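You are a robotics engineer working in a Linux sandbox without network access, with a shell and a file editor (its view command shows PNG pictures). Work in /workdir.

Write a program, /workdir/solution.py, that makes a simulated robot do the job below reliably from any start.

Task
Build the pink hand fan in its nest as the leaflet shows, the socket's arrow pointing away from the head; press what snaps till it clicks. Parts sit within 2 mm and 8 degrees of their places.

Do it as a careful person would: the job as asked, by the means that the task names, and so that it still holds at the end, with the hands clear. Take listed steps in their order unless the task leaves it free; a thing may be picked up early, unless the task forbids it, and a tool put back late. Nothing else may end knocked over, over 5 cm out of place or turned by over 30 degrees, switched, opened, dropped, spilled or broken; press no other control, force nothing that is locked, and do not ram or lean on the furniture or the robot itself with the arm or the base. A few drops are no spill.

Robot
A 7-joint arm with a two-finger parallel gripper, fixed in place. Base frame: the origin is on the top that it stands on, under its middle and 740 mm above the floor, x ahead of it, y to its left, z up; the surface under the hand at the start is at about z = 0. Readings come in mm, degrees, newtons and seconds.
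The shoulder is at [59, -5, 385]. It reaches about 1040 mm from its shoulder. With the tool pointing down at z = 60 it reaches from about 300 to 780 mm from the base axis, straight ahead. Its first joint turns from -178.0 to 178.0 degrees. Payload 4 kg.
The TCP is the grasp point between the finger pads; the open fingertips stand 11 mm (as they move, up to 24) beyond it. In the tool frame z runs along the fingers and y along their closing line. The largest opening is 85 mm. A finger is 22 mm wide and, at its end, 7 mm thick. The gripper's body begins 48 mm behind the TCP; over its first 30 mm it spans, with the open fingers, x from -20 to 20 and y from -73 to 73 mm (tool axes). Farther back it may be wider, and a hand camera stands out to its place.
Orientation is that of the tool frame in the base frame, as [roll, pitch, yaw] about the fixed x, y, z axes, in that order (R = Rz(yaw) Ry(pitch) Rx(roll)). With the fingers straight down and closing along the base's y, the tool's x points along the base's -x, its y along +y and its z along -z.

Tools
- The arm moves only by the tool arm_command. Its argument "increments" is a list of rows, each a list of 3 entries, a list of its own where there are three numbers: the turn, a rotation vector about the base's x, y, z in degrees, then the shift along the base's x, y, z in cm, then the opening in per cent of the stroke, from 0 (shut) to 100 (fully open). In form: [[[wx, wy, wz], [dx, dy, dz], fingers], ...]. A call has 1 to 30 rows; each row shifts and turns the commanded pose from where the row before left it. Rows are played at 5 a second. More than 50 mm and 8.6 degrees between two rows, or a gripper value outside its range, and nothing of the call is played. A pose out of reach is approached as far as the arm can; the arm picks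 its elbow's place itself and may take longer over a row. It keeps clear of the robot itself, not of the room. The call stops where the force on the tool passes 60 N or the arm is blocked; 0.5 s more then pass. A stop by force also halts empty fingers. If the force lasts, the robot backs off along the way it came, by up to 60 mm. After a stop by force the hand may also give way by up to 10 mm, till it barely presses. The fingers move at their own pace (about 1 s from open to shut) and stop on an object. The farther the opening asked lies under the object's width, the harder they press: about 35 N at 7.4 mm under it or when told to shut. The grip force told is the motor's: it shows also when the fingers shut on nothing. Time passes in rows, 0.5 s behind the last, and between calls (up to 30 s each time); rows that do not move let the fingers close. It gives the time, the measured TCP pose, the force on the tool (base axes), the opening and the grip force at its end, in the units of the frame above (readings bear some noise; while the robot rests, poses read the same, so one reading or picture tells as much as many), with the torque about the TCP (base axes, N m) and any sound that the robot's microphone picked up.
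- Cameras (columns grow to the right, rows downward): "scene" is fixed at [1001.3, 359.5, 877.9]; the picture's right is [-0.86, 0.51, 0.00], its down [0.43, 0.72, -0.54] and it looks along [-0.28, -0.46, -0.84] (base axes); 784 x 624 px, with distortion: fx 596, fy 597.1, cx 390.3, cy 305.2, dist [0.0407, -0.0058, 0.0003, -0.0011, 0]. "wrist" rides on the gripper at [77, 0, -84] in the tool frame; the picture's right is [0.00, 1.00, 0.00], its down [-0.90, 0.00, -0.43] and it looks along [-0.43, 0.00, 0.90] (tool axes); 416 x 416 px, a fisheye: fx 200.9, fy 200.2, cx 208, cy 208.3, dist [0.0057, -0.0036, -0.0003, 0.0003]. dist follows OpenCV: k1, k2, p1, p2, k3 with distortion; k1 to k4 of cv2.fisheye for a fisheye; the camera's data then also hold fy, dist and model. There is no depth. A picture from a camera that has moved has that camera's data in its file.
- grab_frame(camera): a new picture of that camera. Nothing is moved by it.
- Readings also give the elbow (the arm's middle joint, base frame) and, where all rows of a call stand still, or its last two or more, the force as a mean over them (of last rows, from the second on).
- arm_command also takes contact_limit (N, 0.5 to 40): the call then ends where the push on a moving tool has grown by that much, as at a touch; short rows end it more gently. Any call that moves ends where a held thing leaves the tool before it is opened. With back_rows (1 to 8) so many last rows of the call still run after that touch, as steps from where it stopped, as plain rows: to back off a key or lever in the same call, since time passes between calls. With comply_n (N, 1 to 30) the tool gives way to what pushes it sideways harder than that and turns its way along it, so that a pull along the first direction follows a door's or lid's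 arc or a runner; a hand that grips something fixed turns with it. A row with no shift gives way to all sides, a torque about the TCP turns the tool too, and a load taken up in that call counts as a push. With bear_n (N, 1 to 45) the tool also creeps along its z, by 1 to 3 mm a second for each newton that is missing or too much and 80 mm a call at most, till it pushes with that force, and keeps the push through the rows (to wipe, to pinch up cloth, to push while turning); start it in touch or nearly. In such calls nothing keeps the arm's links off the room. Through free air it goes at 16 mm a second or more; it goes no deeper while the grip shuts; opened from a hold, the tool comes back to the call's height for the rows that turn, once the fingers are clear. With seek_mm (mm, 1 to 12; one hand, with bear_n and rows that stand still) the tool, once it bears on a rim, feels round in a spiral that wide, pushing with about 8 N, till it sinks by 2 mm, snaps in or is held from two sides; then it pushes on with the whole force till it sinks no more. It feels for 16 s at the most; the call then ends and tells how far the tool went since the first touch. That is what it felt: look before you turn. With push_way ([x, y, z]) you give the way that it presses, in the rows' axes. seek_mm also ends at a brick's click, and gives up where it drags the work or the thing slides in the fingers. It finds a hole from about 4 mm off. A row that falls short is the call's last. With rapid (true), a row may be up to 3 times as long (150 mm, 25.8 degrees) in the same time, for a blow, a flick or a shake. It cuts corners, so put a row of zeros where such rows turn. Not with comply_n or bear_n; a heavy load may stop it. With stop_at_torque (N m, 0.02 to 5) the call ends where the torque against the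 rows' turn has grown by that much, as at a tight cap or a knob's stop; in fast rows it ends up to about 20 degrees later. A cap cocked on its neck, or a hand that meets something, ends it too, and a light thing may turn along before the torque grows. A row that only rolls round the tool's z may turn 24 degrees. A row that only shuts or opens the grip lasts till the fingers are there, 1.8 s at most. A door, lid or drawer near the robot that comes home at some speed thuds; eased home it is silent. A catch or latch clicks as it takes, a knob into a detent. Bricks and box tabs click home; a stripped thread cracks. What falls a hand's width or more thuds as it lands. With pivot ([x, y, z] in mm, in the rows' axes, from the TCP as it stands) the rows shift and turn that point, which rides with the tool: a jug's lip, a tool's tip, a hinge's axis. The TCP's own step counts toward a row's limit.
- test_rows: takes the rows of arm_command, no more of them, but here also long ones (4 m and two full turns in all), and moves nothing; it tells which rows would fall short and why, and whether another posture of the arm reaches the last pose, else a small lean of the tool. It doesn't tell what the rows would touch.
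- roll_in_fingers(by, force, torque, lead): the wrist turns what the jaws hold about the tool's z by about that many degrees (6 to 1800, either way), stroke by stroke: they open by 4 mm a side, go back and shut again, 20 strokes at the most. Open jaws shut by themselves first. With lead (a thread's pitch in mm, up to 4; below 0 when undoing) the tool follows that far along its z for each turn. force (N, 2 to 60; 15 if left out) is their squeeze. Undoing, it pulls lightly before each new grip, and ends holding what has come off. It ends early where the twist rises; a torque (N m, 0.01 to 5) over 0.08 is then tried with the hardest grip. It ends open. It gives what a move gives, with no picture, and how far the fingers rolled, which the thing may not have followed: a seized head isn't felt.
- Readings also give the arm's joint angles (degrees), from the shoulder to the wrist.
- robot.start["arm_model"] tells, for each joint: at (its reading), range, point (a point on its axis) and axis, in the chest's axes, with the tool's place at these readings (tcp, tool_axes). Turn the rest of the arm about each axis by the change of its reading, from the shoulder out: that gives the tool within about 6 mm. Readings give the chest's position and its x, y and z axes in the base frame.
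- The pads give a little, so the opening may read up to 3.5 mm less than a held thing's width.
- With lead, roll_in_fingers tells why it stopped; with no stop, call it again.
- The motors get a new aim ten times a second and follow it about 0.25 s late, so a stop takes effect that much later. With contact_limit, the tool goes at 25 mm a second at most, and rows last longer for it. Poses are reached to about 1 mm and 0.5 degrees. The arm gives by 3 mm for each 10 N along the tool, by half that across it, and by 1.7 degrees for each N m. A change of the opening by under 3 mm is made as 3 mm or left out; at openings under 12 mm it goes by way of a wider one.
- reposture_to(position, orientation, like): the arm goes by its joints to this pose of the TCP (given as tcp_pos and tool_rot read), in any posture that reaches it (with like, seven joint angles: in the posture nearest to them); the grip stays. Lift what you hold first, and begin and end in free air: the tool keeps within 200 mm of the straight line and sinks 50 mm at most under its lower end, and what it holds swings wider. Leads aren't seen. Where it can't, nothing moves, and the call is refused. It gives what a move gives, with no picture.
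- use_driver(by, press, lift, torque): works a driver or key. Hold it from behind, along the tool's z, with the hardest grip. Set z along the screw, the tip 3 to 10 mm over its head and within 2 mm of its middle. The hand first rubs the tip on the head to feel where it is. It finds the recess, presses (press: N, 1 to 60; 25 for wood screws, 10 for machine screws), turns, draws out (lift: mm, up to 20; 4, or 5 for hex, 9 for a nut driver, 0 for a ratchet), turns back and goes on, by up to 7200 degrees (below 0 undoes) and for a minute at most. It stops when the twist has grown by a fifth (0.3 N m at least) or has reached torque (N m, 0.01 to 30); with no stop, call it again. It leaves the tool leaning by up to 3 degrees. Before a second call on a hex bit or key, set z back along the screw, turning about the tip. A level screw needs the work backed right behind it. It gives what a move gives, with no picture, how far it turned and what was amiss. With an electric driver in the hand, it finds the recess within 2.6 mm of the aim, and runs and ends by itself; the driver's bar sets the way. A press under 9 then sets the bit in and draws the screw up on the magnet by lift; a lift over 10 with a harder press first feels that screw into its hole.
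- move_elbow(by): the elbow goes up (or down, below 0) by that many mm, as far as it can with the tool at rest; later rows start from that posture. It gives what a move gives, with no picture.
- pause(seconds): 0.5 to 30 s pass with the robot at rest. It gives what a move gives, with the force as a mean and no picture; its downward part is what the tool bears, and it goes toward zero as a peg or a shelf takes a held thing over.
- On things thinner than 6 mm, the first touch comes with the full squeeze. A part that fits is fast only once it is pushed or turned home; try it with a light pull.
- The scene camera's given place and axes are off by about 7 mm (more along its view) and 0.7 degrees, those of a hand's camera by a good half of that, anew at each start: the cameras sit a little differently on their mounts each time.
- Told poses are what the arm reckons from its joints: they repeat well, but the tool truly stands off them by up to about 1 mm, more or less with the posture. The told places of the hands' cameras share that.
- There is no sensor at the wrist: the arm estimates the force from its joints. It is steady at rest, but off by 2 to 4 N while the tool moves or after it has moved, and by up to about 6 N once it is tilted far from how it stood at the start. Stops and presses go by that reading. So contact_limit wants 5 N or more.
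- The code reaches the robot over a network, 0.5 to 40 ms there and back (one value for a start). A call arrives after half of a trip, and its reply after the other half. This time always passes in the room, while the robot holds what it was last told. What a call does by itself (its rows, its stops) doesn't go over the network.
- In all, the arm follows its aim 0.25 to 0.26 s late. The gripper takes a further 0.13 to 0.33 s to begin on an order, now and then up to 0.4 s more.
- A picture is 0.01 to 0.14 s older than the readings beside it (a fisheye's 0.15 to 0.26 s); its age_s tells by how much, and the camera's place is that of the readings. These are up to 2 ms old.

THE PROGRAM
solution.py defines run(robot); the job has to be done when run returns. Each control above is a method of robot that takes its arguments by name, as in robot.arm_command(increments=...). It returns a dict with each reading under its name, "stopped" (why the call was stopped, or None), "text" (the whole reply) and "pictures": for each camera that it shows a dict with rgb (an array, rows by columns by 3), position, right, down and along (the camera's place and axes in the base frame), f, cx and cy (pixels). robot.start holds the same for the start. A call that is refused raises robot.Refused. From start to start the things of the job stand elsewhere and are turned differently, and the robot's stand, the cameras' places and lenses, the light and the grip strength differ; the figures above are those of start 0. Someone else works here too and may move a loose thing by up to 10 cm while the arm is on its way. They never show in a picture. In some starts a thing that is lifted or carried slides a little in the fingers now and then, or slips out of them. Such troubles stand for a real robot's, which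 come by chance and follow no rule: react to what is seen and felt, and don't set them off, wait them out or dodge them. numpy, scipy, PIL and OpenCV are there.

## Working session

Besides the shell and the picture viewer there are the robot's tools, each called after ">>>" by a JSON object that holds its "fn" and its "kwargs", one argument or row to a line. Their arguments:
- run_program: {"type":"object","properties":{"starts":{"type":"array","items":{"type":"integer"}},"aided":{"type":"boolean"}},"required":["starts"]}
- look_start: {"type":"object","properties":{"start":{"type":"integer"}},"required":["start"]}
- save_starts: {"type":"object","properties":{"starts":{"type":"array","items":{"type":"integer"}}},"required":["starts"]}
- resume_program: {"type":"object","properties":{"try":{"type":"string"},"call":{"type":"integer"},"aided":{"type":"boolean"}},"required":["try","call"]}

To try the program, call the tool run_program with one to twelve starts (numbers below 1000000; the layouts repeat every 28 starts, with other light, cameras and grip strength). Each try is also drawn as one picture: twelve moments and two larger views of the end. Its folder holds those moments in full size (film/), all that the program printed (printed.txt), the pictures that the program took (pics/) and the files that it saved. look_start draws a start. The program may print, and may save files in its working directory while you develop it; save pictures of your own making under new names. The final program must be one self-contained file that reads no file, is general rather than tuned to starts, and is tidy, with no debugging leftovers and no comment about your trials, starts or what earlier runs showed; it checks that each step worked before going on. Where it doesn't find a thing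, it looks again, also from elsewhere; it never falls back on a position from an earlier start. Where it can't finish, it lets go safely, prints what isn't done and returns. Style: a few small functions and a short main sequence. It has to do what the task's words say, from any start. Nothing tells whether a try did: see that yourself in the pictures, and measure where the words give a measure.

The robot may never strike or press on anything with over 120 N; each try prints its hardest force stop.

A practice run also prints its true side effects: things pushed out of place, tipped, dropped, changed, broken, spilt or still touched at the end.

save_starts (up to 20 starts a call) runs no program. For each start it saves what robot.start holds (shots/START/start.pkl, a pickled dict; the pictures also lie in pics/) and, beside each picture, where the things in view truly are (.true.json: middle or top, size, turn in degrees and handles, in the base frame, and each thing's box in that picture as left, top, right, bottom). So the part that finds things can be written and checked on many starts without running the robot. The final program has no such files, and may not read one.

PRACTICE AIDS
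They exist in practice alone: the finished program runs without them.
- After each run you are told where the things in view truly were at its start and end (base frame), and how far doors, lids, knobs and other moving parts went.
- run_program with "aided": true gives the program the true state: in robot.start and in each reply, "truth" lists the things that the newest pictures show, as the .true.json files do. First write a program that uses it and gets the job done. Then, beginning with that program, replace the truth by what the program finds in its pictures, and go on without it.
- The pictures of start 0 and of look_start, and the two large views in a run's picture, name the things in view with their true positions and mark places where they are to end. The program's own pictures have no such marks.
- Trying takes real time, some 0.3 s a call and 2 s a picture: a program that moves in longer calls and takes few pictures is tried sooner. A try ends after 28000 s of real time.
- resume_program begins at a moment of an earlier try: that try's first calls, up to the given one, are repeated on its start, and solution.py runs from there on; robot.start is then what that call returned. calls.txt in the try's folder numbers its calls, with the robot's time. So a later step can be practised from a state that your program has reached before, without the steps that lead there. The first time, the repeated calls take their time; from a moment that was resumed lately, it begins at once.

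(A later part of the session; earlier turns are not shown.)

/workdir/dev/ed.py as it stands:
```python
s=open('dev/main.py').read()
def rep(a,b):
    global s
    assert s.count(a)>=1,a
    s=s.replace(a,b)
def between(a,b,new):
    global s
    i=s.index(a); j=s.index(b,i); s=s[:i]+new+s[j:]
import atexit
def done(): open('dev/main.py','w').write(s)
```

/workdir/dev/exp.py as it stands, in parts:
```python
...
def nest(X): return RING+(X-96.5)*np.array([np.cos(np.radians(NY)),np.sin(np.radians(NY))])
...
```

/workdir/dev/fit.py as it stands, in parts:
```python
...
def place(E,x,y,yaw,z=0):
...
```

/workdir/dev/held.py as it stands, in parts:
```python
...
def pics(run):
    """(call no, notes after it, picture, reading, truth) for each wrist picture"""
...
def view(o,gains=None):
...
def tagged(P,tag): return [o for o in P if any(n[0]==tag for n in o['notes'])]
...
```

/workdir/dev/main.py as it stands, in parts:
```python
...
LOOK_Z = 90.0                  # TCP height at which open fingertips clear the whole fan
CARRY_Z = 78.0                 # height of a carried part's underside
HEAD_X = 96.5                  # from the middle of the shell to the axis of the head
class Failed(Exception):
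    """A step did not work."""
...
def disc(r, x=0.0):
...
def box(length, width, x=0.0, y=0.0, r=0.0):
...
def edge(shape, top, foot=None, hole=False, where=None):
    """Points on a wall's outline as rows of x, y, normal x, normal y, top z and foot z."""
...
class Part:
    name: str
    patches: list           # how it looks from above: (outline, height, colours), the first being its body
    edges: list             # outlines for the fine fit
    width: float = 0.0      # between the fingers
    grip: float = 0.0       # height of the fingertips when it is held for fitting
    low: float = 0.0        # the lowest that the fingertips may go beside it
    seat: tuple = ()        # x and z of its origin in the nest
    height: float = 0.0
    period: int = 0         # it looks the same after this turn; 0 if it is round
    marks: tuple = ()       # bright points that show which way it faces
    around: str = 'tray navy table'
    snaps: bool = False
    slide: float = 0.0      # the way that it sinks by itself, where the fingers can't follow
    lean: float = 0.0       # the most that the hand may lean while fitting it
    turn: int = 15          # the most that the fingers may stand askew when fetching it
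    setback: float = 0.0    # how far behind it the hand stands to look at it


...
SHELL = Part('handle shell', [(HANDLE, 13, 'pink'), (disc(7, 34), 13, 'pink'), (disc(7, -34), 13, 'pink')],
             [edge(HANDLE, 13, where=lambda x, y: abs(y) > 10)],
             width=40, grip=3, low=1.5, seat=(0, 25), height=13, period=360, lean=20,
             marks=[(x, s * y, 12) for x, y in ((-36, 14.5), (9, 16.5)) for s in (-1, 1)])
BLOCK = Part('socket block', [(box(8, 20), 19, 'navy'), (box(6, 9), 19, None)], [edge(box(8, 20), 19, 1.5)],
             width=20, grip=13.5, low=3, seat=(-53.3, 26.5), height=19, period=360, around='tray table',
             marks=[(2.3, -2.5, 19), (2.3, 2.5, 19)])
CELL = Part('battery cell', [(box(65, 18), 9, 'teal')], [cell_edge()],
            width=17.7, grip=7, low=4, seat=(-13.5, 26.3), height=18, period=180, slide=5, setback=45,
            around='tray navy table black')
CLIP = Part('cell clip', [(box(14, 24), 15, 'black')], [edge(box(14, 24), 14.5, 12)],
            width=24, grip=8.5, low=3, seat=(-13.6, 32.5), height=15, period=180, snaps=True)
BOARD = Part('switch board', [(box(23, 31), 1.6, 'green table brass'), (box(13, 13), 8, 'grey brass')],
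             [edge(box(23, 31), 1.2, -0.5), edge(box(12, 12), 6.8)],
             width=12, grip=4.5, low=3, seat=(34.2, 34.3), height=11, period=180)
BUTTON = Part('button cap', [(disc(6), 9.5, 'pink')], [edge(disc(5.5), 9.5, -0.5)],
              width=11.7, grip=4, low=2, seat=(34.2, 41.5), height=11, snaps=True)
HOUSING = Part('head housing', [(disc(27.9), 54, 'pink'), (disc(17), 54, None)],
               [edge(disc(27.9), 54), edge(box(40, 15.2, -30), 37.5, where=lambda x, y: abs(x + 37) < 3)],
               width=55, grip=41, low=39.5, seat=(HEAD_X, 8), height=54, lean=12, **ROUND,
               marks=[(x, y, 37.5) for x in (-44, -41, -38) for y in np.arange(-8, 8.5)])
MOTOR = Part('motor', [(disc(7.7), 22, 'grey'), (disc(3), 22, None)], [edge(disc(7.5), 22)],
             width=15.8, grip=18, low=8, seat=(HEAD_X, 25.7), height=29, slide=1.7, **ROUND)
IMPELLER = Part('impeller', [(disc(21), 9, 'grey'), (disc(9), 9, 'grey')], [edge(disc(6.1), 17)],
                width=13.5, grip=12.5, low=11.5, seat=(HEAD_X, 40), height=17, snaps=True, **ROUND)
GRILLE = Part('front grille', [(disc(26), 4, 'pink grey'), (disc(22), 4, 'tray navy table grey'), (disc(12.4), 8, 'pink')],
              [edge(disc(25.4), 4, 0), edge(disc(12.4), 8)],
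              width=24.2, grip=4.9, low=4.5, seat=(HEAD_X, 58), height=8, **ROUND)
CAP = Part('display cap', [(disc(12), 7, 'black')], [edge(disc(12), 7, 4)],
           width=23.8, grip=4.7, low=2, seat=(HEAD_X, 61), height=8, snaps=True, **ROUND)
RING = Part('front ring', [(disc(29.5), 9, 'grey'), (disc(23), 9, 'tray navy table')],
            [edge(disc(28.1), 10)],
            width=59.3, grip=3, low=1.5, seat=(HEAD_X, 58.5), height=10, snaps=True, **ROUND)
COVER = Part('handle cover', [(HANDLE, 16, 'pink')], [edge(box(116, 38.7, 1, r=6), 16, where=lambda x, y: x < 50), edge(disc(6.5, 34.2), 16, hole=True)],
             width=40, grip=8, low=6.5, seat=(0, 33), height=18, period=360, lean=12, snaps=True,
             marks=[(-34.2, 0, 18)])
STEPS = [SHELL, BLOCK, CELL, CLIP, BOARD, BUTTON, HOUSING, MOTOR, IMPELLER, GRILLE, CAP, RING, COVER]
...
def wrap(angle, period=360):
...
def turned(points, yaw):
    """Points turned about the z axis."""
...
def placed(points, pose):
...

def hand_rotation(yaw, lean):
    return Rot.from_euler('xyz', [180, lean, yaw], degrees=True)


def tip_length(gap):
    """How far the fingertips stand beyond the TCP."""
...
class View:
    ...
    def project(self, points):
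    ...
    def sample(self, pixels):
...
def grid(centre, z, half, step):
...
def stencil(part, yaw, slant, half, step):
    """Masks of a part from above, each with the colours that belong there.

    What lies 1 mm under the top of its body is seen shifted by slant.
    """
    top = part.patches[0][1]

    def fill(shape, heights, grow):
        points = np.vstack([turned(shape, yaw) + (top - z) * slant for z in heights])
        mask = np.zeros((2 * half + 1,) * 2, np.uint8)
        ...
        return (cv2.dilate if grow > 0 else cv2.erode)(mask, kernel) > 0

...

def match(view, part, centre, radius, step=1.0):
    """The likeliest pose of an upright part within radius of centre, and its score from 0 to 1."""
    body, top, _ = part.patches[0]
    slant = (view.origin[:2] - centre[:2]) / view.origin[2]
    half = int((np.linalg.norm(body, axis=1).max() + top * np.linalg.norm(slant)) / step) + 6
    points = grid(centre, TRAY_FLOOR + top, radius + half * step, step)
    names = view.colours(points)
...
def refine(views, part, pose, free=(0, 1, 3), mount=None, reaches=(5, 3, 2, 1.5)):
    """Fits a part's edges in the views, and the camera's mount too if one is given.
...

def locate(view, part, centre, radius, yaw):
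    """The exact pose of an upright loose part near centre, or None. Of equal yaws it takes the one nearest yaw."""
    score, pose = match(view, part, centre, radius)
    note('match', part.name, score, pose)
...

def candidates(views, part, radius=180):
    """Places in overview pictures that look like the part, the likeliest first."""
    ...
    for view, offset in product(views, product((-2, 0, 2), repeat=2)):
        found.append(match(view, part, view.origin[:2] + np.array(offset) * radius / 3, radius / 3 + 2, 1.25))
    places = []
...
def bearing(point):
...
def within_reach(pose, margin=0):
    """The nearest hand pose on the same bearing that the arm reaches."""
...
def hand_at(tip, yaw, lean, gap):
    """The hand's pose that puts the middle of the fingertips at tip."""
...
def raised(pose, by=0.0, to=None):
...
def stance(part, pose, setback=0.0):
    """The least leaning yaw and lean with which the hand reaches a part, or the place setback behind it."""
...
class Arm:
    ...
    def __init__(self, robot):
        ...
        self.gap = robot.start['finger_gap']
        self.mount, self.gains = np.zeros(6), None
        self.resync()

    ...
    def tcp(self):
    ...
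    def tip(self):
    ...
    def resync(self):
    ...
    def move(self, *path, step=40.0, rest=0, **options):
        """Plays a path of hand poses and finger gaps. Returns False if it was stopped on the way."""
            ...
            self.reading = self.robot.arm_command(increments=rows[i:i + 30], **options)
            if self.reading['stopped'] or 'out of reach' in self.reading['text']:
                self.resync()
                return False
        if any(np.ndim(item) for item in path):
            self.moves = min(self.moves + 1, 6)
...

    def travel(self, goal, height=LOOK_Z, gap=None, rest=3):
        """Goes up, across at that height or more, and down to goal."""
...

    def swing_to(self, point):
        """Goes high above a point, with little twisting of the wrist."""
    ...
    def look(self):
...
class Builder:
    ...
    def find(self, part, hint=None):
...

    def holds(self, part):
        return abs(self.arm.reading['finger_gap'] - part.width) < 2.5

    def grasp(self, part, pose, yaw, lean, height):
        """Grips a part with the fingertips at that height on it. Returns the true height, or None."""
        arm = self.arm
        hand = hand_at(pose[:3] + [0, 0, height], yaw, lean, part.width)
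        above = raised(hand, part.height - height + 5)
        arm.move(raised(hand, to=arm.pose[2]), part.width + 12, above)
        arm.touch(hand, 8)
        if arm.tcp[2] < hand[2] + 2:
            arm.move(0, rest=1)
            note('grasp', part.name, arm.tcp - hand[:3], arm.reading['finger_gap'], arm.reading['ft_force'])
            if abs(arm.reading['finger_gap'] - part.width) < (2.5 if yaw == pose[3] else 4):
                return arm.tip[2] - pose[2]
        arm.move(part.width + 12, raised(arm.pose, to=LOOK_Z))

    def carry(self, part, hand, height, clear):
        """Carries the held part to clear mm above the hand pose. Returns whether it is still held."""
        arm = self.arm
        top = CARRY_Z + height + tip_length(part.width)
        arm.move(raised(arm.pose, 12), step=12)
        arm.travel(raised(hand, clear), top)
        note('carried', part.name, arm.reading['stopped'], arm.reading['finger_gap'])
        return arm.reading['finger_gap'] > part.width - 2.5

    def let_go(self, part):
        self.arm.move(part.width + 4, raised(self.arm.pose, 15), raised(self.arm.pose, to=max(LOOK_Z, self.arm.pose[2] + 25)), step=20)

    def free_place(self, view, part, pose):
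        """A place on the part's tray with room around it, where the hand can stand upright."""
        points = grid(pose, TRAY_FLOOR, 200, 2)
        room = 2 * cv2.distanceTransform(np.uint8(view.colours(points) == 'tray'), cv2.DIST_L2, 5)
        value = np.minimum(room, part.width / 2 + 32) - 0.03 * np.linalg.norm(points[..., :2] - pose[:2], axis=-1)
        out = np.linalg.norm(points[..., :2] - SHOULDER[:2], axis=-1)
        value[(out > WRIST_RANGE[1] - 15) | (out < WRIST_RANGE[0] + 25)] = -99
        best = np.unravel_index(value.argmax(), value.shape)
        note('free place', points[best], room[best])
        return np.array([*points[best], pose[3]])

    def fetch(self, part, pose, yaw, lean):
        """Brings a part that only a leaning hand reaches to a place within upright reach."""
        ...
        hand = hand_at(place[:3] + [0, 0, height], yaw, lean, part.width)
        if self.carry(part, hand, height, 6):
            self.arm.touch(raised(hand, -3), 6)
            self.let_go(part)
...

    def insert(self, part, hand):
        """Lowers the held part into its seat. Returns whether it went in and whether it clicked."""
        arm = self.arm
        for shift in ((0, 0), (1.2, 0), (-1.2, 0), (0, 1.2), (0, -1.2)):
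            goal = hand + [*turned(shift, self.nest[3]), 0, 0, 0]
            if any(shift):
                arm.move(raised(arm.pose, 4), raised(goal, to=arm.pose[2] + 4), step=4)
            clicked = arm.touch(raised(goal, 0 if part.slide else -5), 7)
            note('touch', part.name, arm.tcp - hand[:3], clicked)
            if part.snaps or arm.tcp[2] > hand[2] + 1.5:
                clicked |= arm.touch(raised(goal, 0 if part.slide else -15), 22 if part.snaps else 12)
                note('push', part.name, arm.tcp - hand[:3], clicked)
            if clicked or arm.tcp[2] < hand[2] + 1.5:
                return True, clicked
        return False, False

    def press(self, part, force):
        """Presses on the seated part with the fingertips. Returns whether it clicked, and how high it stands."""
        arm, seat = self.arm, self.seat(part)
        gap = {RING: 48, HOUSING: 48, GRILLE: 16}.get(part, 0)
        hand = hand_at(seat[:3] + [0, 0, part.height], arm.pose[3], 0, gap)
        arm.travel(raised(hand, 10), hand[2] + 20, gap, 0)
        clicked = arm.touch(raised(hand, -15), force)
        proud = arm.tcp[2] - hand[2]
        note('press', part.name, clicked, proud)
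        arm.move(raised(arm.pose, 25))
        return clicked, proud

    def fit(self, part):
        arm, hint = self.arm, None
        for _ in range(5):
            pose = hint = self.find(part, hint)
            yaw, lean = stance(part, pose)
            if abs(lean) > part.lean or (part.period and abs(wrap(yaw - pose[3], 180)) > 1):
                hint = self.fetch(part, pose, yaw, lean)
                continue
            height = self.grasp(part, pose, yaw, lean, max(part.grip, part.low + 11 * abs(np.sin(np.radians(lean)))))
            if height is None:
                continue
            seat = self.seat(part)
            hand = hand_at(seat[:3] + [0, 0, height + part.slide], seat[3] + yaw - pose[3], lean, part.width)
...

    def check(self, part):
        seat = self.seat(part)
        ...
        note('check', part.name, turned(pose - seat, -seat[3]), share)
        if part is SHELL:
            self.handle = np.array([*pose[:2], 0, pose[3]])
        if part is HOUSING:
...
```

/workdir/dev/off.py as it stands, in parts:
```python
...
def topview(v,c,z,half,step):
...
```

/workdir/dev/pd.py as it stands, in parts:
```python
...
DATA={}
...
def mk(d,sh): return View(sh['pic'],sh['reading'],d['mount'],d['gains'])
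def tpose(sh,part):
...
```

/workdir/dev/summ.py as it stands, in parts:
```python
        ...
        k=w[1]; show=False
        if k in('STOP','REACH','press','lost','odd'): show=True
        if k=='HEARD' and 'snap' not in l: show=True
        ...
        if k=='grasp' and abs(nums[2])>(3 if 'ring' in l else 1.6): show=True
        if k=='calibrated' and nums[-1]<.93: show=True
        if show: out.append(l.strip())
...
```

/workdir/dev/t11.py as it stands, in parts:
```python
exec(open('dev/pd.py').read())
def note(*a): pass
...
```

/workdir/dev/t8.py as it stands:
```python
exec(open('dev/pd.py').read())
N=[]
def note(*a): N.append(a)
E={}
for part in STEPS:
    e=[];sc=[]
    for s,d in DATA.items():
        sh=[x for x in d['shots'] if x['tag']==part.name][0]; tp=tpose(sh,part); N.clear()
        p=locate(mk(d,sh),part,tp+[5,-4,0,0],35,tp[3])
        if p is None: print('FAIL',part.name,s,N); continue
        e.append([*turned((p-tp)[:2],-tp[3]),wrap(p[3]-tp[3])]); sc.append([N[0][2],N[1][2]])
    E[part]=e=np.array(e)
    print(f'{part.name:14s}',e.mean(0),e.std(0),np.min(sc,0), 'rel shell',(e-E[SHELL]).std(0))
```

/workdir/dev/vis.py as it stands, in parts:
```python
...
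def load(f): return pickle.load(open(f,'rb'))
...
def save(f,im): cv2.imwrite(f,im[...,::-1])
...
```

```bash
cd /workdir; cat > dev/tr.py <<'E'
import sys,pickle,numpy as np
run,name,a,b=sys.argv[1],sys.argv[2],int(sys.argv[3]),int(sys.argv[4])
for l in pickle.load(open(f'runs/{run}/log.pkl','rb')):
    if a<=l[1]<=b and l[0]!='note':
        r=l[3]; t=r.get('truth') or []; t=t['things'] if isinstance(t,dict) else t
        t=[x for x in t if name in x['name']]
        k=l[2]; rows=k.get('increments',[])
        print(l[1],l[0][:4],len(rows),k.get('contact_limit',''),r.get('tcp_pos',''),r.get('tool_rot',['','',''])[1:],'g',r.get('finger_gap'),'F',r.get('ft_force'),*[(x['centre'],x['yaw'],x.get('tilt')) for x in t[:1]],(r['stopped'] or '')[:40],r['text'].partition('heard')[2][:12].strip())
E
python3 dev/tr.py 019_start1 housing 96 104;python3 dev/tr.py 019_start6 shell 22 30; python3 dev/tr.py 019_start9 impeller 127 134;  python3 dev/tr.py 019_start3 impeller 141 149; python3 dev/tr.py 019_start8 ring 178 189
```

```text
96 arm_ 5  [669.7, 216.0, 82.1] [0.1, 66.7] g 67.2 F [-2.0, 0.4, 0.8] ([665.0, 207.0, 31.0], 66.0, 0)  
97 arm_ 5 8 [669.7, 216.1, 63.9] [0.1, 66.7] g 67.2 F [-1.5, -1.6, -0.1] ([665.0, 207.0, 31.0], 66.0, 0)  
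98 arm_ 2  [669.9, 215.9, 64.8] [0.1, 66.7] g 54.5 F [-2.2, -0.2, 0.7] ([666.0, 206.0, 31.0], 66.0, 0)  
99 arm_ 1  [669.5, 216.2, 76.0] [0.1, 66.7] g 54.5 F [-1.6, -1.3, 0.0] ([665.0, 207.0, 42.0], 66.0, 0)  
100 arm_ 12  [641.4, 118.6, 138.4] [-0.2, 78.9] g 38.9 F [-1.6, 1.0, 0.8] ([599.0, 183.0, 30.0], 87.0, 90) stopped in row 5: the held thing left th 
101 arm_ 7  [639.1, 145.1, 99.7] [0.0, 66.4] g 85.1 F [-1.0, -0.4, 1.5] ([599.0, 183.0, 30.0], 86.0, 90)  
102 grab 0   ['', ''] g None F None ([599.0, 183.0, 30.0], 86.0, 90)  
103 arm_ 5  [638.3, 145.7, 100.0] [0.0, 66.4] g 85.1 F [-1.3, 0.1, 1.1] ([599.0, 183.0, 30.0], 86.0, 90)  
104 grab 0   ['', ''] g None F None ([599.0, 183.0, 30.0], 86.0, 90)  
22 arm_ 4  [680.4, -222.5, 44.3] [0.0, 90.3] g 52.5 F [-0.7, 1.8, 0.4] ([680.0, -223.0, 11.0], 90.0, 0)  
23 arm_ 4 8 [679.9, -222.1, 28.9] [-0.1, 90.3] g 52.5 F [0.3, 1.1, 1.4] ([680.0, -223.0, 11.0], 90.0, 0)  
24 arm_ 2  [680.0, -222.1, 29.2] [0.0, 90.3] g 40.0 F [0.2, 1.1, 1.3] ([680.0, -223.0, 11.0], 90.0, 0)  
25 arm_ 1  [680.8, -222.6, 41.1] [0.0, 90.2] g 40.0 F [0.6, -0.1, 0.8] ([681.0, -223.0, 23.0], 90.0, 0)  
26 arm_ 13  [665.0, -12.8, 62.0] [0.0, 90.3] g 40.0 F [-0.6, 0.3, -0.4] ([665.0, -13.0, 40.0], 90.0, 1)  
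27 grab 0   ['', ''] g None F None ([665.0, -13.0, 40.0], 90.0, 1)  
28 arm_ 5 7 [665.3, -12.6, 53.8] [0.0, 90.2] g 40.0 F [-1.0, 2.1, 1.2] ([665.0, -13.0, 32.0], 90.0, 0) stopped in row 4: the force on the tool  
29 arm_ 5 12 [665.4, -12.6, 53.5] [0.1, 90.2] g 40.0 F [-1.7, -0.2, 2.5] ([665.0, -13.0, 32.0], 90.0, 0) stopped in row 4: the force on the tool  
30 arm_ 2  [665.6, -12.7, 56.6] [0.0, 90.3] g 40.0 F [-0.2, -0.4, -0.3] ([665.0, -13.0, 35.0], 90.0, 0)  
127 arm_ 10  [360.4, 618.3, 89.9] [0.0, 122.3] g 85.2 F [-0.1, 0.4, 0.6] ([319.0, 684.0, 12.0], 122.0, 0)  
128 grab 0   ['', ''] g None F None ([319.0, 684.0, 12.0], 122.0, 0)  
129 arm_ 8  [319.7, 682.7, 49.6] [-1.9, 92.1] g 25.9 F [1.6, -0.2, -0.1] ([319.0, 684.0, 12.0], 122.0, 0)  
130 arm_ 3 8 [320.0, 683.5, 41.0] [-1.9, 92.1] g 25.9 F [-0.8, 0.5, 0.4] ([319.0, 684.0, 12.0], 122.0, 0)  
131 arm_ 2  [320.2, 684.5, 44.5] [-2.1, 92.1] g 0.0 F [2.6, 1.5, 2.9] ([321.0, 685.0, 12.0], 121.0, 0) stopped in row 2: the force on the tool  
132 arm_ 3  [318.7, 683.2, 87.0] [-2.0, 92.1] g 25.9 F [-0.1, 0.3, 0.2] ([327.0, 684.0, 12.0], 122.0, 0)  
133 arm_ 8  [360.0, 618.3, 89.5] [0.3, 121.9] g 85.2 F [0.0, 1.1, -0.7] ([327.0, 684.0, 12.0], 122.0, 0)  
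134 grab 0   ['', ''] g None F None ([327.0, 684.0, 12.0], 122.0, 0)  
141 arm_ 5  [634.2, 222.6, 49.5] [0.0, 117.0] g 26.0 F [-1.0, 0.7, 2.5] ([632.0, 223.0, 12.0], 116.0, 0)  
142 arm_ 3 8 [634.5, 222.2, 40.7] [0.0, 117.0] g 26.0 F [-1.4, -0.8, 1.7] ([632.0, 223.0, 12.0], 116.0, 0)  
143 arm_ 2  [633.4, 222.6, 40.8] [0.0, 117.0] g 13.7 F [-1.9, -0.5, 1.1] ([632.0, 223.0, 13.0], 116.0, 0)  
144 arm_ 1  [633.1, 221.6, 53.0] [0.0, 117.0] g 13.7 F [-0.8, 0.5, -0.5] ([632.0, 222.0, 25.0], 116.0, 0)  
145 arm_ 13  [719.5, -16.5, 96.9] [0.0, 90.2] g 13.7 F [-0.9, 2.1, 11.0] ([718.0, -18.0, 69.0], 89.0, 19)  
146 grab 0   ['', ''] g None F None ([718.0, -18.0, 69.0], 89.0, 19)  
147 arm_ 5 7 [720.4, -16.3, 97.0] [0.2, 90.1] g 13.7 F [-0.9, 1.1, 2.8] ([719.0, -18.0, 70.0], 89.0, 19) stopped in row 3: the force on the tool  
148 arm_ 9 22 [720.7, -15.7, 97.1] [0.3, 90.2] g 13.7 F [0.1, 0.6, 2.1] ([719.0, -18.0, 69.0], 90.0, 20) stopped in row 6: the force on the tool  
149 arm_ 3  [716.5, -16.4, 99.9] [-0.1, 90.1] g 13.7 F [0.8, 0.4, 0.8] ([715.0, -18.0, 72.0], 90.0, 19)  
178 arm_ 2  [606.6, 222.7, 25.5] [-0.2, 97.1] g 59.6 F [-0.5, -0.5, 0.6] ([607.0, 222.0, 9.0], 96.0, 0)  
179 arm_ 1  [605.4, 222.9, 37.6] [-0.2, 97.1] g 59.6 F [0.4, -0.9, 0.4] ([606.0, 223.0, 21.0], 96.0, 0)  
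180 arm_ 13  [664.4, -17.2, 91.5] [0.2, 90.3] g 59.6 F [0.0, -0.3, 1.4] ([665.0, -17.0, 75.0], 89.0, 0)  
181 grab 0   ['', ''] g None F None ([665.0, -17.0, 75.0], 89.0, 0)  
182 arm_ 5 7 [665.0, -16.5, 80.4] [0.2, 90.3] g 59.6 F [-0.3, -0.5, 1.6] ([665.0, -17.0, 65.0], 89.0, 0) stopped in row 5: the force on the tool  
183 arm_ 4 22 [665.7, -16.6, 78.7] [-0.1, 90.0] g 59.6 F [-5.3, -0.2, 21.6] ([666.0, -17.0, 64.0], 89.0, 0)  
184 arm_ 3  [661.2, -17.4, 82.8] [-0.4, 90.0] g 63.6 F [-0.2, -0.4, 0.6] ([665.0, -17.0, 65.0], 88.0, 1)  
185 arm_ 4  [662.9, -17.1, 95.2] [-0.1, 89.9] g 48.4 F [-1.3, -0.7, 1.2] ([664.0, -17.0, 65.0], 88.0, 0)  
186 arm_ 7 35 [665.3, -17.0, 89.1] [-0.1, 89.8] g 50.0 F [-11.5, 0.0, 29.4] ([666.0, -17.0, 63.0], 88.0, 0)  : snap
187 arm_ 1  [662.8, -17.2, 92.6] [0.0, 90.3] g 45.2 F [-2.3, 0.2, 0.0] ([664.0, -17.0, 63.0], 88.0, 0) stopped in row 1: the held thing left th 
188 arm_ 7  [664.0, -93.6, 100.4] [0.0, 90.3] g 85.3 F [0.3, -0.4, 0.1] ([664.0, -17.0, 63.0], 88.0, 0)  
189 grab 0   ['', ''] g None F None ([664.0, -17.0, 63.0], 88.0, 0)  
```

```bash
cd /workdir; cat > dev/t12.py <<'E'
exec(open('dev/held.py').read().split("if __name__")[0])
ims=[]
P=pics('runs/019_start4'); o=[o for o in P if o['n']==37][0]; v=view(o,view(P[0]).gains); print(o['reading']['tcp_pos'],o['reading']['tool_rot'],o['notes'])
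ims.append(topview(v,[812,-123],23,30,60/330))
for s in (10,3,5):
    P=pics(f'runs/019_start{s}'); o=[o for o in tagged(P,'check') if o['notes'][0][1]=='head housing'][0]; v=view(o,view(P[0]).gains)
    ims.append(topview(v,v.origin,62,45,90/330)[:,:331])
P=pics('runs/019_start1'); o=[o for o in P if o['n']==102][0]; v=view(o,view(P[0]).gains); ims.append(topview(v,[599,183],30,70,140/330)[:,:331])
save('v/a.png',np.vstack([np.hstack([i[:329] for i in ims[:2]])[:,:987],np.hstack([i[:329,:329] for i in ims[2:]])]))
E
python3 dev/t12.py
```

```text
[805.2, -125.4, 89.5] [-179.9, -7.8, -0.3] [['match', 'socket block', np.float32(0.86245465), array([ 814.76, -123.82,    4.  ,  190.  ])], ['fit', 'socket block', np.float64(0.4117647058823529), array([ 815.39, -122.4 ,    4.  ,  214.83])]]
```

View /workdir/v/a.png

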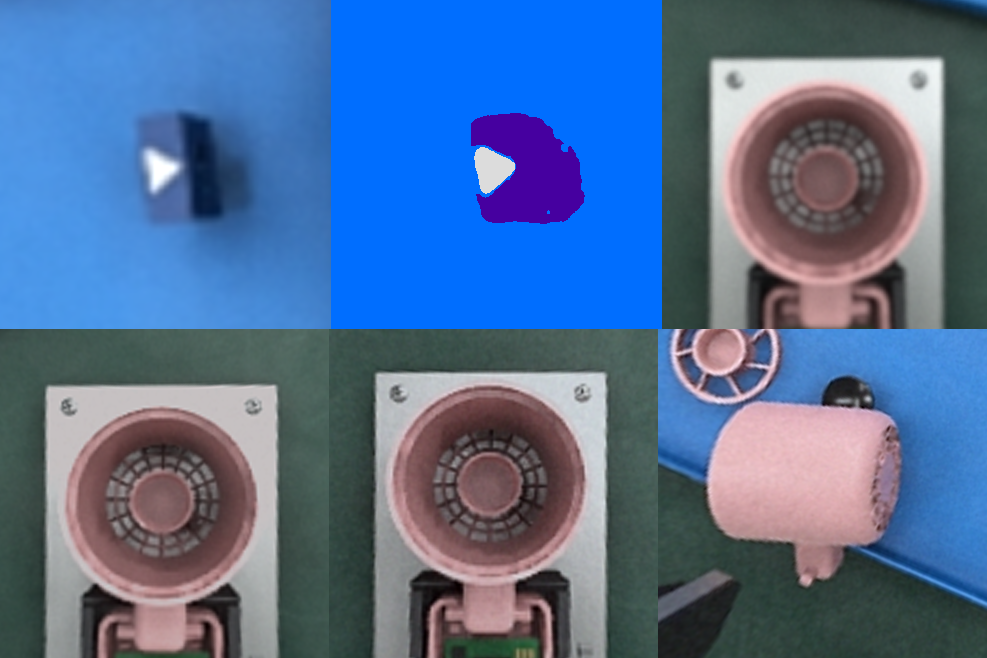

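```bash
cd /workdir; cat > dev/slide.py <<'E'
exec(open('dev/held.py').read().split("if __name__")[0])
NAMES={SHELL:'ribbed handle shell',BLOCK:'charging socket block',CELL:'fan battery cell',CLIP:'cell clip',BOARD:'switch board',BUTTON:'button cap',HOUSING:'head housing',MOTOR:'small motor',IMPELLER:'loose impeller',GRILLE:'front grille',CAP:'display cap',RING:'front ring',COVER:'handle cover'}
BY={p.name:p for p in STEPS}
def things(o):
    t=o.get('truth') or []; t=t['things'] if isinstance(t,dict) else t
    return {x['name']:x for x in t}
def inhand(r,part):
    t=things(r).get(NAMES[part])
    if t is None: return None
    R=Rot.from_euler('xyz',r['tool_rot'],degrees=True)
    return np.r_[turned(np.array(t['centre'])-r['tcp_pos'],-r['tool_rot'][2]),t.get('tilt',0),r['finger_gap']]
if __name__=='__main__':
  for run in sorted(glob.glob(f'runs/{sys.argv[1]}*')):
    L=load(run+'/log.pkl'); R={l[1]:l[3] for l in L if l[0]=='arm_command'}; g=None; out=[]; k=0
    for l in L:
        if l[0]=='note' and l[2][0]=='grasp': g=l[1]
        if l[0]=='note' and l[2][0]=='carried':
            part=BY[l[2][1]]; a,b=inhand(R[g],part),inhand(R[l[1]],part); k+=1
            if a is None or b is None: continue
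            d=b-a
            if abs(d[:3]).max()>1.7 or abs(d[3])>2:
                e=things(R[l[1]])[NAMES[part]]
                out.append(f'#{k} @{l[1]} {part.name} {np.round(d,1).tolist()}'+(f" DROP z{e['centre'][2]} tilt{e.get('tilt')}" if d[2]<-9 else ''))
    print(run[5:],k,*out)
E
python3 dev/slide.py 019
```

```text
019_start1 7 #3 @50 battery cell [-0.0, -0.1, -1.8, 0.0, -0.2] #7 @100 head housing [65.7, 54.3, -74.6, 90.0, -15.6] DROP z30.0 tilt90
019_start10 9
019_start2 9 #9 @123 motor [-0.3, -0.7, 3.8, 45.0, 0.0]
019_start3 11 #11 @145 impeller [-2.5, 0.4, -0.1, 19.0, 0.0]
019_start4 1
019_start5 9 #8 @109 head housing [1.3, -0.0, 0.1, 3.0, 0.0]
019_start6 1 #1 @26 handle shell [0.7, -0.0, -3.8, 1.0, 0.0]
019_start7 2 #2 @38 socket block [-0.7, -0.1, -1.9, 0.0, 0.0]
019_start8 15
019_start9 9
```

```bash
cd /workdir; cat > dev/t13.py <<'E'
exec(open('dev/slide.py').read().split("if __name__")[0])
def note(*a): pass
for s in (10,3,5,2,8,9):
    P=pics(f'runs/019_start{s}'); g=view(P[0]).gains; nest=[n for o in P for n in o['notes'] if n[0]=='calibrated'][0][1]
    o=[o for o in tagged(P,'check') if o['notes'][0][1]=='head housing'][0]; v=view(o,g)
    seat=np.array([*placed([96.5,0,8],nest),nest[3]]); out=[]
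    for E in ([edge(disc(25.4),54,hole=True)],[edge(disc(10),28)],[edge(disc(25.4),54,hole=True),edge(disc(27.9),54)]):
        p,_,sh=refine([v],Part('',[],E),seat,(0,1),reaches=(2.5,1.5)); out.append((turned(p-seat,-nest[3])[:2].round(2).tolist(),round(float(sh),2)))
        if len(out)==1: c=p
    r=np.arange(22,30,.5); a=np.linspace(0,6.28,60)
    prof=v.sample(v.project(c[:3]+np.stack([r[:,None]*np.cos(a),r[:,None]*np.sin(a),54+0*r[:,None]*a],-1))).mean(1)
    m=[n for o in P for n in o['notes'] if n[0]=='check' and n[1] in('motor','impeller','front grille','head housing')]
    print(s,out,[(n[1][:4],n[2][:2].round(2).tolist()) for n in m]); print('   ',prof[:,0].astype(int),prof[:,1].astype(int))
# arrow
exec(open('dev/pd.py').read().split('\n',1)[1])
ims=[]
for s,d in DATA.items():
    sh=[x for x in d['shots'] if x['tag']==BLOCK.name][0]; tp=tpose(sh,BLOCK); v=mk(d,sh); p=refine([v],BLOCK,tp)[0]
    G=placed(grid((0,0),19,12,.1),p); ims.append(v.sample(v.project(G)))
m=np.mean(ims,0)[...,0]; t=(m[100:140,100:140].max()+m[200:210,115:125].mean())/2; ys,xs=np.nonzero(m>t); print((xs.min()-120)/10,(xs.max()-120)/10,(ys.min()-120)/10,(ys.max()-120)/10,(xs.mean()-120)/10,len(xs)/100)
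E
python3 dev/t13.py
```

```text
Traceback (most recent call last):
  File "/workdir/dev/t13.py", line 1, in <module>
    exec(open('dev/slide.py').read().split("if __name__")[0])
    ~~~~^^^^^^^^^^^^^^^^^^^^^^^^^^^^^^^^^^^^^^^^^^^^^^^^^^^^^
  File "<string>", line 1
    exec(open('dev/held.py').read().split("
                                          ^
SyntaxError: unterminated string literal (detected at line 1)
```

```bash
cd /workdir; sed -i '1s/.*/exec(open("dev\/held.py").read().split("\\nif __na"+"me__")[0])/' dev/slide.py; python3 dev/t13.py
```

```text
10 [([-1.11, 0.29], 1.0), ([-0.61, 0.22], 1.0), ([-1.06, 0.28], 0.57)] [('head', [-8.67, 0.16])]
    [117 127 144 160 170 172 172 180 200 220 229 224 212 197 185 179] [ 80  89 104 119 127 128 126 133 152 174 187 190 187 182 178 176]
3 [([0.37, -0.55], 1.0), ([0.73, -0.6], 0.98), ([0.37, -0.54], 0.48)] [('head', [0.33, -0.35]), ('moto', [-0.43, -1.39])]
    [119 122 140 166 176 174 164 154 175 198 199 197 186 172 166 166] [ 81  84 101 127 137 133 123 116 144 182 192 188 177 165 159 160]
5 [([1.17, 0.05], 1.0), ([1.11, 0.05], 1.0), ([1.16, 0.06], 0.36)] [('head', [9.2, -0.1])]
    [119 121 135 160 169 168 159 148 167 201 208 200 186 171 165 163] [ 80  81  96 120 129 126 117 108 133 176 191 188 178 166 163 162]
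2 [([-0.2, 0.78], 1.0), ([-0.04, 0.7], 1.0), ([-0.2, 0.77], 0.48)] [('head', [-18.88, 0.87])]
    [127 137 160 182 192 189 182 187 217 244 249 240 226 210 200 197] [ 87  96 118 139 147 143 134 139 170 203 214 213 209 203 199 199]
8 [([-0.22, 0.34], 1.0), ([-0.09, 0.25], 0.93), ([-0.14, 0.29], 0.62)] [('head', [-0.6, 0.5]), ('moto', [0.08, 0.53]), ('impe', [0.28, -0.69]), ('fron', [0.01, 0.13])]
    [125 127 146 179 191 189 180 164 189 248 263 251 228 199 185 184] [ 84  84 101 133 143 140 129 112 136 198 216 211 200 184 178 182]
9 [([-0.35, -0.11], 1.0), ([-0.01, -0.24], 1.0), ([-0.35, -0.12], 0.48)] [('head', [-0.55, -0.1]), ('moto', [-0.34, -0.45])]
    [112 121 139 156 166 167 164 169 184 201 207 203 193 182 173 168] [ 76  84 101 117 125 125 122 128 147 168 180 182 178 173 168 165]
-2.8 2.8 -3.5 3.3 0.550665188470066 27.06
```

```bash
cd /workdir; python3 - <<'E'
exec(open('dev/ed.py').read())
rep("[edge(disc(27.9), 54), edge(box(40, 15.2","[edge(disc(25.5), 54, hole=True), edge(disc(10), 28),\n                edge(box(40, 15.2")
rep("[edge(box(8, 20), 19, 1.5)],","\n             [edge(box(8, 20), 19, 1.5), edge(np.array([[2.9, -4.3], [2.9, 4.3], [-3.6, 0]]), 19)],")
rep("    setback: float = 0.0 ","    ledge: bool = False     # the fingertips are set down on it, at the height of the grip\n    feel: float = 0.0       # the gap with which the fingertips rest on its top\n    setback: float = 0.0 ")
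rep("grip=12.5, low=11.5, seat=(HEAD_X, 40), height=17,","grip=11, low=11.5, ledge=True, seat=(HEAD_X, 40), height=17,")
rep("grip=4.9, low=4.5,","grip=4, low=4.5, ledge=True, feel=16,")
rep("grip=4.7, low=2, seat=(HEAD_X, 61), height=8,","grip=3.5, low=2, seat=(HEAD_X, 61), height=8,")
rep("grip=3, low=1.5, seat=(HEAD_X, 58.5), height=10,","grip=1.8, low=1.5, feel=46, seat=(HEAD_X, 58.5), height=10,")
rep("grip=3, low=1.5, seat=(0, 25), height=13,","grip=3, low=1.5, feel=31, seat=(0, 25), height=13,")
rep("grip=41, low=39.5,","grip=41, low=39.5, feel=46,")
rep("grip=18, low=8, seat=(HEAD_X, 25.7), height=29,","grip=18, low=8, seat=(HEAD_X, 25.7), height=29,")
rep("        if any(np.ndim(item) for item in path):","        if not options and any(np.ndim(item) for item in path):")
between("    def travel(","    def swing_to",'''    def travel(self, goal, height=LOOK_Z, gap=None, step=40):
        """Goes up, across at that height or more, and down to goal."""
        height = max(height, goal[2], self.pose[2])
        path = [raised(self.pose, to=height)] if height > self.pose[2] + 2 else []
        path += [] if gap is None else [gap]
        path += [within_reach(raised(goal, to=height))] + ([goal] if goal[2] < height else [])
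        return self.move(*path, step=step, rest=3)

    def touch(self, goal, force=7):
        """Goes slowly to goal till it meets that force."""
        self.move(goal, step=4, contact_limit=force)

    def push(self, force):
        """Pushes down on what the hand touches. It aims a little inwards, as the arm gives outwards."""
        give = 0.8 * force + 6
        self.touch(self.pose + [*turned([-0.2 * give, 0], bearing(self.pose)), -give, 0, 0], force)

    def seek(self, force):
        """Feels round for the seat with what the hand holds, and pushes it in."""
        self.move(rest=3, bear_n=force, seek_mm=3, push_way=[0, 0, -1])
        note('odd seek', self.reading['text'].split('\\n')[0:1], [l for l in self.reading['text'].split('\\n') if 'seek' in l or 'felt' in l])
        self.resync()

''')
rep("            if self.reading['stopped'] or 'out","            self.clicks += 'snap' in self.reading['text'].partition('heard')[2]\n            if self.reading['stopped'] or 'out")
rep("        self.mount, self.gains = np.zeros(6), None\n","        self.mount, self.gains, self.clicks = np.zeros(6), None, 0\n")
between("    def holds(","    def free_place",'''    def grasp(self, part, pose, yaw, lean, height):
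        """Grips a part with the fingertips at that height on it. Returns the true height, or None."""
        arm = self.arm
        hand = hand_at(pose[:3] + [0, 0, height], yaw, lean, part.width)
        ledge = part.ledge and not lean
        arm.move(raised(hand, to=arm.pose[2]), part.width + 12, raised(hand, part.height - height + 6))
        arm.touch(raised(hand, -8 * ledge), 6 if ledge else 8)
        if arm.tcp[2] < hand[2] + 2:
            arm.move(0, rest=1)
            note('grasp', part.name, arm.tcp - hand[:3], arm.reading['finger_gap'], arm.reading['ft_force'])
            if abs(arm.reading['finger_gap'] - part.width) < (2.5 if wrap(yaw - pose[3], 180) == 0 else 4):
                note('gripped', part, arm.look(), arm.tip[2] - pose[2])
                return arm.tip[2] - pose[2]
        note('odd grasp', part.name, arm.tcp - hand[:3], arm.reading['finger_gap'])
        arm.move(part.width + 12, raised(arm.pose, to=LOOK_Z))

    def clearance(self, part, start, goal):
        """The height at which a part passes over the loose parts and what is built on its way."""
        way = np.linspace(start[:2], goal[:2], 30)
        passed = [other for other in STEPS[:STEPS.index(part)]
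                  if np.linalg.norm(way - self.seat(other)[:2], axis=1).min() < radius(other) + radius(part) + 10]
        return 7 + max([LOOSE_TOP] + [other.seat[1] + other.height for other in passed])

    def carry(self, part, hand, height):
        """Carries the held part to above a hand pose. Returns whether it is still held."""
        arm = self.arm
        top = self.clearance(part, arm.tip, hand) + height + tip_length(part.width) + 11 * abs(np.sin(np.radians(hand[4])))
        if arm.move(raised(arm.pose, 12), raised(arm.pose, to=top), step=15):
            arm.travel(raised(hand, to=top), top, step=25)
        note('carried', part.name, arm.reading['stopped'], arm.reading['finger_gap'])
        return not arm.reading['stopped'] and arm.reading['finger_gap'] > part.width - 2.5

    def let_go(self, part):
        arm = self.arm
        arm.move(arm.reading['finger_gap'] + 4, rest=1)
        arm.move(raised(arm.pose, 12), raised(arm.pose, 30), step=12)

''')
rep('''        if self.carry(part, hand, height, 6):
            self.arm.touch(raised(hand, -3), 6)''','''        if self.carry(part, hand, height):
            self.arm.touch(raised(hand, -6), 6)''')
between("    def insert(","    def check(",'''    def insert(self, part, hand):
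        """Lowers the held part into its seat. Returns how far the hand stays short of it."""
        arm, clicks = self.arm, self.arm.clicks
        arm.touch(raised(hand, 0 if part.slide else -8))
        note('touch', part.name, arm.tcp - hand[:3])
        if arm.tcp[2] > hand[2] + (3 if part.snaps else 1.3):
            arm.seek(15)
            note('odd sought', part.name, arm.tcp - hand[:3])
        if part.snaps and arm.clicks == clicks and arm.tcp[2] < hand[2] + 7:
            arm.push(25)
            note('push', part.name, arm.tcp - hand[:3], arm.clicks > clicks)
        return arm.tcp[2] - hand[2]

    def press(self, part, force):
        """Presses on the seated part with the fingertips. Returns how far it stands above its place."""
        arm, seat = self.arm, self.seat(part)
        hand = hand_at(seat[:3] + [0, 0, part.height], arm.pose[3], 0, part.feel)
        arm.travel(raised(hand, 15), hand[2] + 15, part.feel)
        arm.touch(raised(hand, -8))
        first = arm.tcp[2] - hand[2]
        arm.push(force)
        proud = arm.tcp[2] - hand[2]
        note('pressed', part.name, first, proud)
        while not arm.move(raised(arm.pose, to=hand[2] + 20)):
            pass
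        return proud

    def fit(self, part):
        arm, hint = self.arm, None
        for _ in range(5):
            pose = hint = self.find(part, hint)
            yaw, lean = stance(part, pose)
            if abs(lean) > part.lean or (part.period and abs(wrap(yaw - pose[3], 180)) > 1):
                hint = self.fetch(part, pose, yaw, lean)
                continue
            height = self.grasp(part, pose, yaw, lean, max(part.grip, (part.low + 11 * abs(np.sin(np.radians(lean)))) * bool(lean)))
            if height is None:
                continue
            seat = self.seat(part)
            hand = hand_at(seat[:3] + [0, 0, height + part.slide], seat[3] + yaw - pose[3], lean, part.width)
            if not self.carry(part, hand, height):
                hint = np.array([*arm.tip, pose[3]])
                continue
            note('held', part, arm.look(), height)
            clicks = arm.clicks
            short = self.insert(part, hand + offset(part))
            self.let_go(part)
            if short > 6:
                raise Failed(f'the {part.name} did not go in')
            if part.snaps and arm.clicks == clicks:
                self.press(part, 35)
                if arm.clicks == clicks:
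                    raise Failed(f'the {part.name} did not click')
            if not part.snaps and part is not BOARD:
                self.press(part, 10)
            self.check(part)
            return
        raise Failed(f'the {part.name} could not be taken')

''')
rep("        if part is SHELL:\n","        if share < 0.6 or np.linalg.norm(pose[:2] - seat[:2]) > 2.5:\n            return\n        if part is SHELL:\n")
rep("CARRY_Z = 78.0                 # height of a carried part's underside","LOOSE_TOP = 38.0               # height of the nest's cradle and of the loose parts, but for the housing")
rep("def hand_rotation(","def radius(part):\n    return np.linalg.norm(part.patches[0][0], axis=1).max()\n\n\ndef hand_rotation(")
rep("def match(view, part, centre, radius, step","def match(view, part, centre, spread, step")
rep("    body, top, _ = part.patches[0]\n    slant","    top = part.patches[0][1]\n    slant")
rep("int((np.linalg.norm(body, axis=1).max() + top","int((radius(part) + top")
rep("top, radius + half * step, step)","top, spread + half * step, step)")
rep("def locate(view, part, centre, radius, yaw)","def locate(view, part, centre, spread, yaw)")
rep("match(view, part, centre, radius)","match(view, part, centre, spread)")
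rep("def candidates(views, part, radius=180)","def candidates(views, part, spread=180)")
rep("np.array(offset) * radius / 3, radius / 3 + 2","np.array(offset) * spread / 3, spread / 3 + 2")
done()
E
cat >> dev/dbg.py <<'E'
def offset(part): return np.zeros(5)
E
python3 - <<'E'
s=open('/workdir/dev/summ.py').read()
s=s.replace("        if k=='calibrated'","        if k=='pressed' and abs(nums[1]+(7 if 'motor' in l else 0)*0)>1.2: show=True\n        if k=='calibrated'").replace("'press',","").replace("[-150:]","[:70]")
open('/workdir/dev/summ.py','w').write(s)
E
python3 dev/t8.py | grep -E "hous|block"; python3 - <<'E'
import os; os.chdir('/workdir')
exec(open('dev/slide.py').read().split("if __name__=='__main__'")[0])
P=pics('runs/019_start4'); o=[o for o in P if o['n']==37][0]; v=view(o,view(P[0]).gains); locate(v,BLOCK,np.array([812,-123]),35,187)
E
cat dev/main.py dev/dbg.py > solution.py
```

```text
socket block   [ 0.1   0.14 -0.04] [0.76 0.99 0.47] [0.88 0.82] rel shell [0.2  0.35 0.38]
FAIL head housing 12 [('match', 'head housing', np.float32(0.89578104), array([769.44, 251.88,   4.  ,  99.  ])), ('fit', 'head housing', np.float64(0.45161290322580644), array([768.72, 252.39,   4.  , 100.  ]))]
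FAIL head housing 24 [('match', 'head housing', np.float32(0.8817073), array([712., 237.,   4.,  90.])), ('fit', 'head housing', np.float64(0.45161290322580644), array([711.94, 237.65,   4.  ,  90.5 ]))]
   0 match socket block 0.87 [814.0 -123.0 0.00 10.00]
   0 fit socket block 0.89 [811.7 -123.6 4.00 187.8]Traceback (most recent call last):
  File "/workdir/dev/t8.py", line 13, in <module>
    print(f'{part.name:14s}',e.mean(0),e.std(0),np.min(sc,0), 'rel shell',(e-E[SHELL]).std(0))
                                                                           ~^~~~~~~~~
ValueError: operands could not be broadcast together with shapes (6,3) (8,3) 
```

```bash
cd /workdir; cat > dev/t14.py <<'E'
exec(open('dev/slide.py').read().split("if __name__=='__main__'")[0])
exec(open('dev/pd.py').read().split('\n',1)[1])
def note(*a): pass
V=[]
for s in (10,3,5,2,8,9):
    P=pics(f'runs/019_start{s}'); g=view(P[0]).gains; nest=[n for o in P for n in o['notes'] if n[0]=='calibrated'][0][1]
    o=[o for o in tagged(P,'check') if o['notes'][0][1]=='head housing'][0]
    V.append((view(o,g),np.array([*placed([96.5,0,8],nest),nest[3]])))
for s,d in DATA.items():
    sh=[x for x in d['shots'] if x['tag']==HOUSING.name][0]; V.append((mk(d,sh),tpose(sh,HOUSING)))
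A=edge(disc(24),50,hole=True);B=edge(disc(10),28);C=edge(disc(27.9),54)
for name,E in dict(A=[A],B=[B],C=[C],AB=[A,B]).items():
    R=[refine([v],Part('',[],E),p,(0,1),reaches=(3,2,1.5)) for v,p in V]
    print(name,np.array([r[2] for r in R])); print(np.array([turned(r[0]-p,-p[3])[:2] for r,(v,p) in zip(R,V)]).T)
E
python3 dev/t14.py
```

```text
A [1.   1.   0.99 1.   1.   1.   1.   1.   1.   0.99 1.   1.   1.   1.  ]
[[-1.17  0.43  1.24 -0.14 -0.2  -0.35 -0.1  -1.52  0.39 -0.19 -0.49 -1.71 -0.21 -0.95]
 [ 0.23 -0.56  0.02  0.76  0.35 -0.1   0.01 -1.54 -0.36  1.   -0.01 -0.03  0.13 -0.01]]
B [1.   0.98 1.   1.   0.93 1.   1.   1.   1.   1.   1.   1.   1.   1.  ]
[[-0.61  0.73  1.12 -0.05 -0.09 -0.01  0.01 -1.44  0.56 -0.02 -0.44 -1.65 -0.09 -0.79]
 [ 0.23 -0.61  0.05  0.7   0.25 -0.24  0.14 -1.54 -0.42  0.9   0.04 -0.01  0.03  0.11]]
C [0.28 0.   0.05 0.49 0.91 0.33 1.   0.99 1.   1.   1.   1.   0.97 1.  ]
[[-0.65  0.33  1.62 -0.1  -0.6  -0.68 -0.12 -1.56  0.35 -0.2  -0.52 -1.73 -0.25 -0.95]
 [ 0.13 -0.49 -0.54 -0.26  0.49 -0.5   0.02 -1.53 -0.38  0.94 -0.06 -0.05  0.14 -0.03]]
AB [0.85 0.82 0.76 0.83 0.78 0.83 0.78 0.99 0.84 0.85 0.82 0.92 0.82 0.91]
[[-1.19  0.42  1.24 -0.15 -0.2  -0.35 -0.1  -1.52  0.38 -0.21 -0.49 -1.72 -0.21 -0.96]
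 [ 0.22 -0.55  0.02  0.76  0.36 -0.1   0.01 -1.55 -0.36  1.03 -0.01 -0.03  0.13 -0.01]]
```

```bash
cd /workdir; python3 - <<'E'
exec(open('dev/ed.py').read())
rep("edge(disc(25.5), 54, hole=True), edge(disc(10), 28)","edge(disc(24), 50, hole=True), edge(disc(9.6), 28)")
done()
E
python3 -W ignore dev/t6.py | grep hous; cat dev/main.py dev/dbg.py > solution.py
```

```text
head housing [([0.04, -0.02, 0.03, 0.0], 0.47), ([1.07, 1.0, 0.97, 0.92], 0.73), ([nan, 0.23, nan, -0.12], nan)]
```

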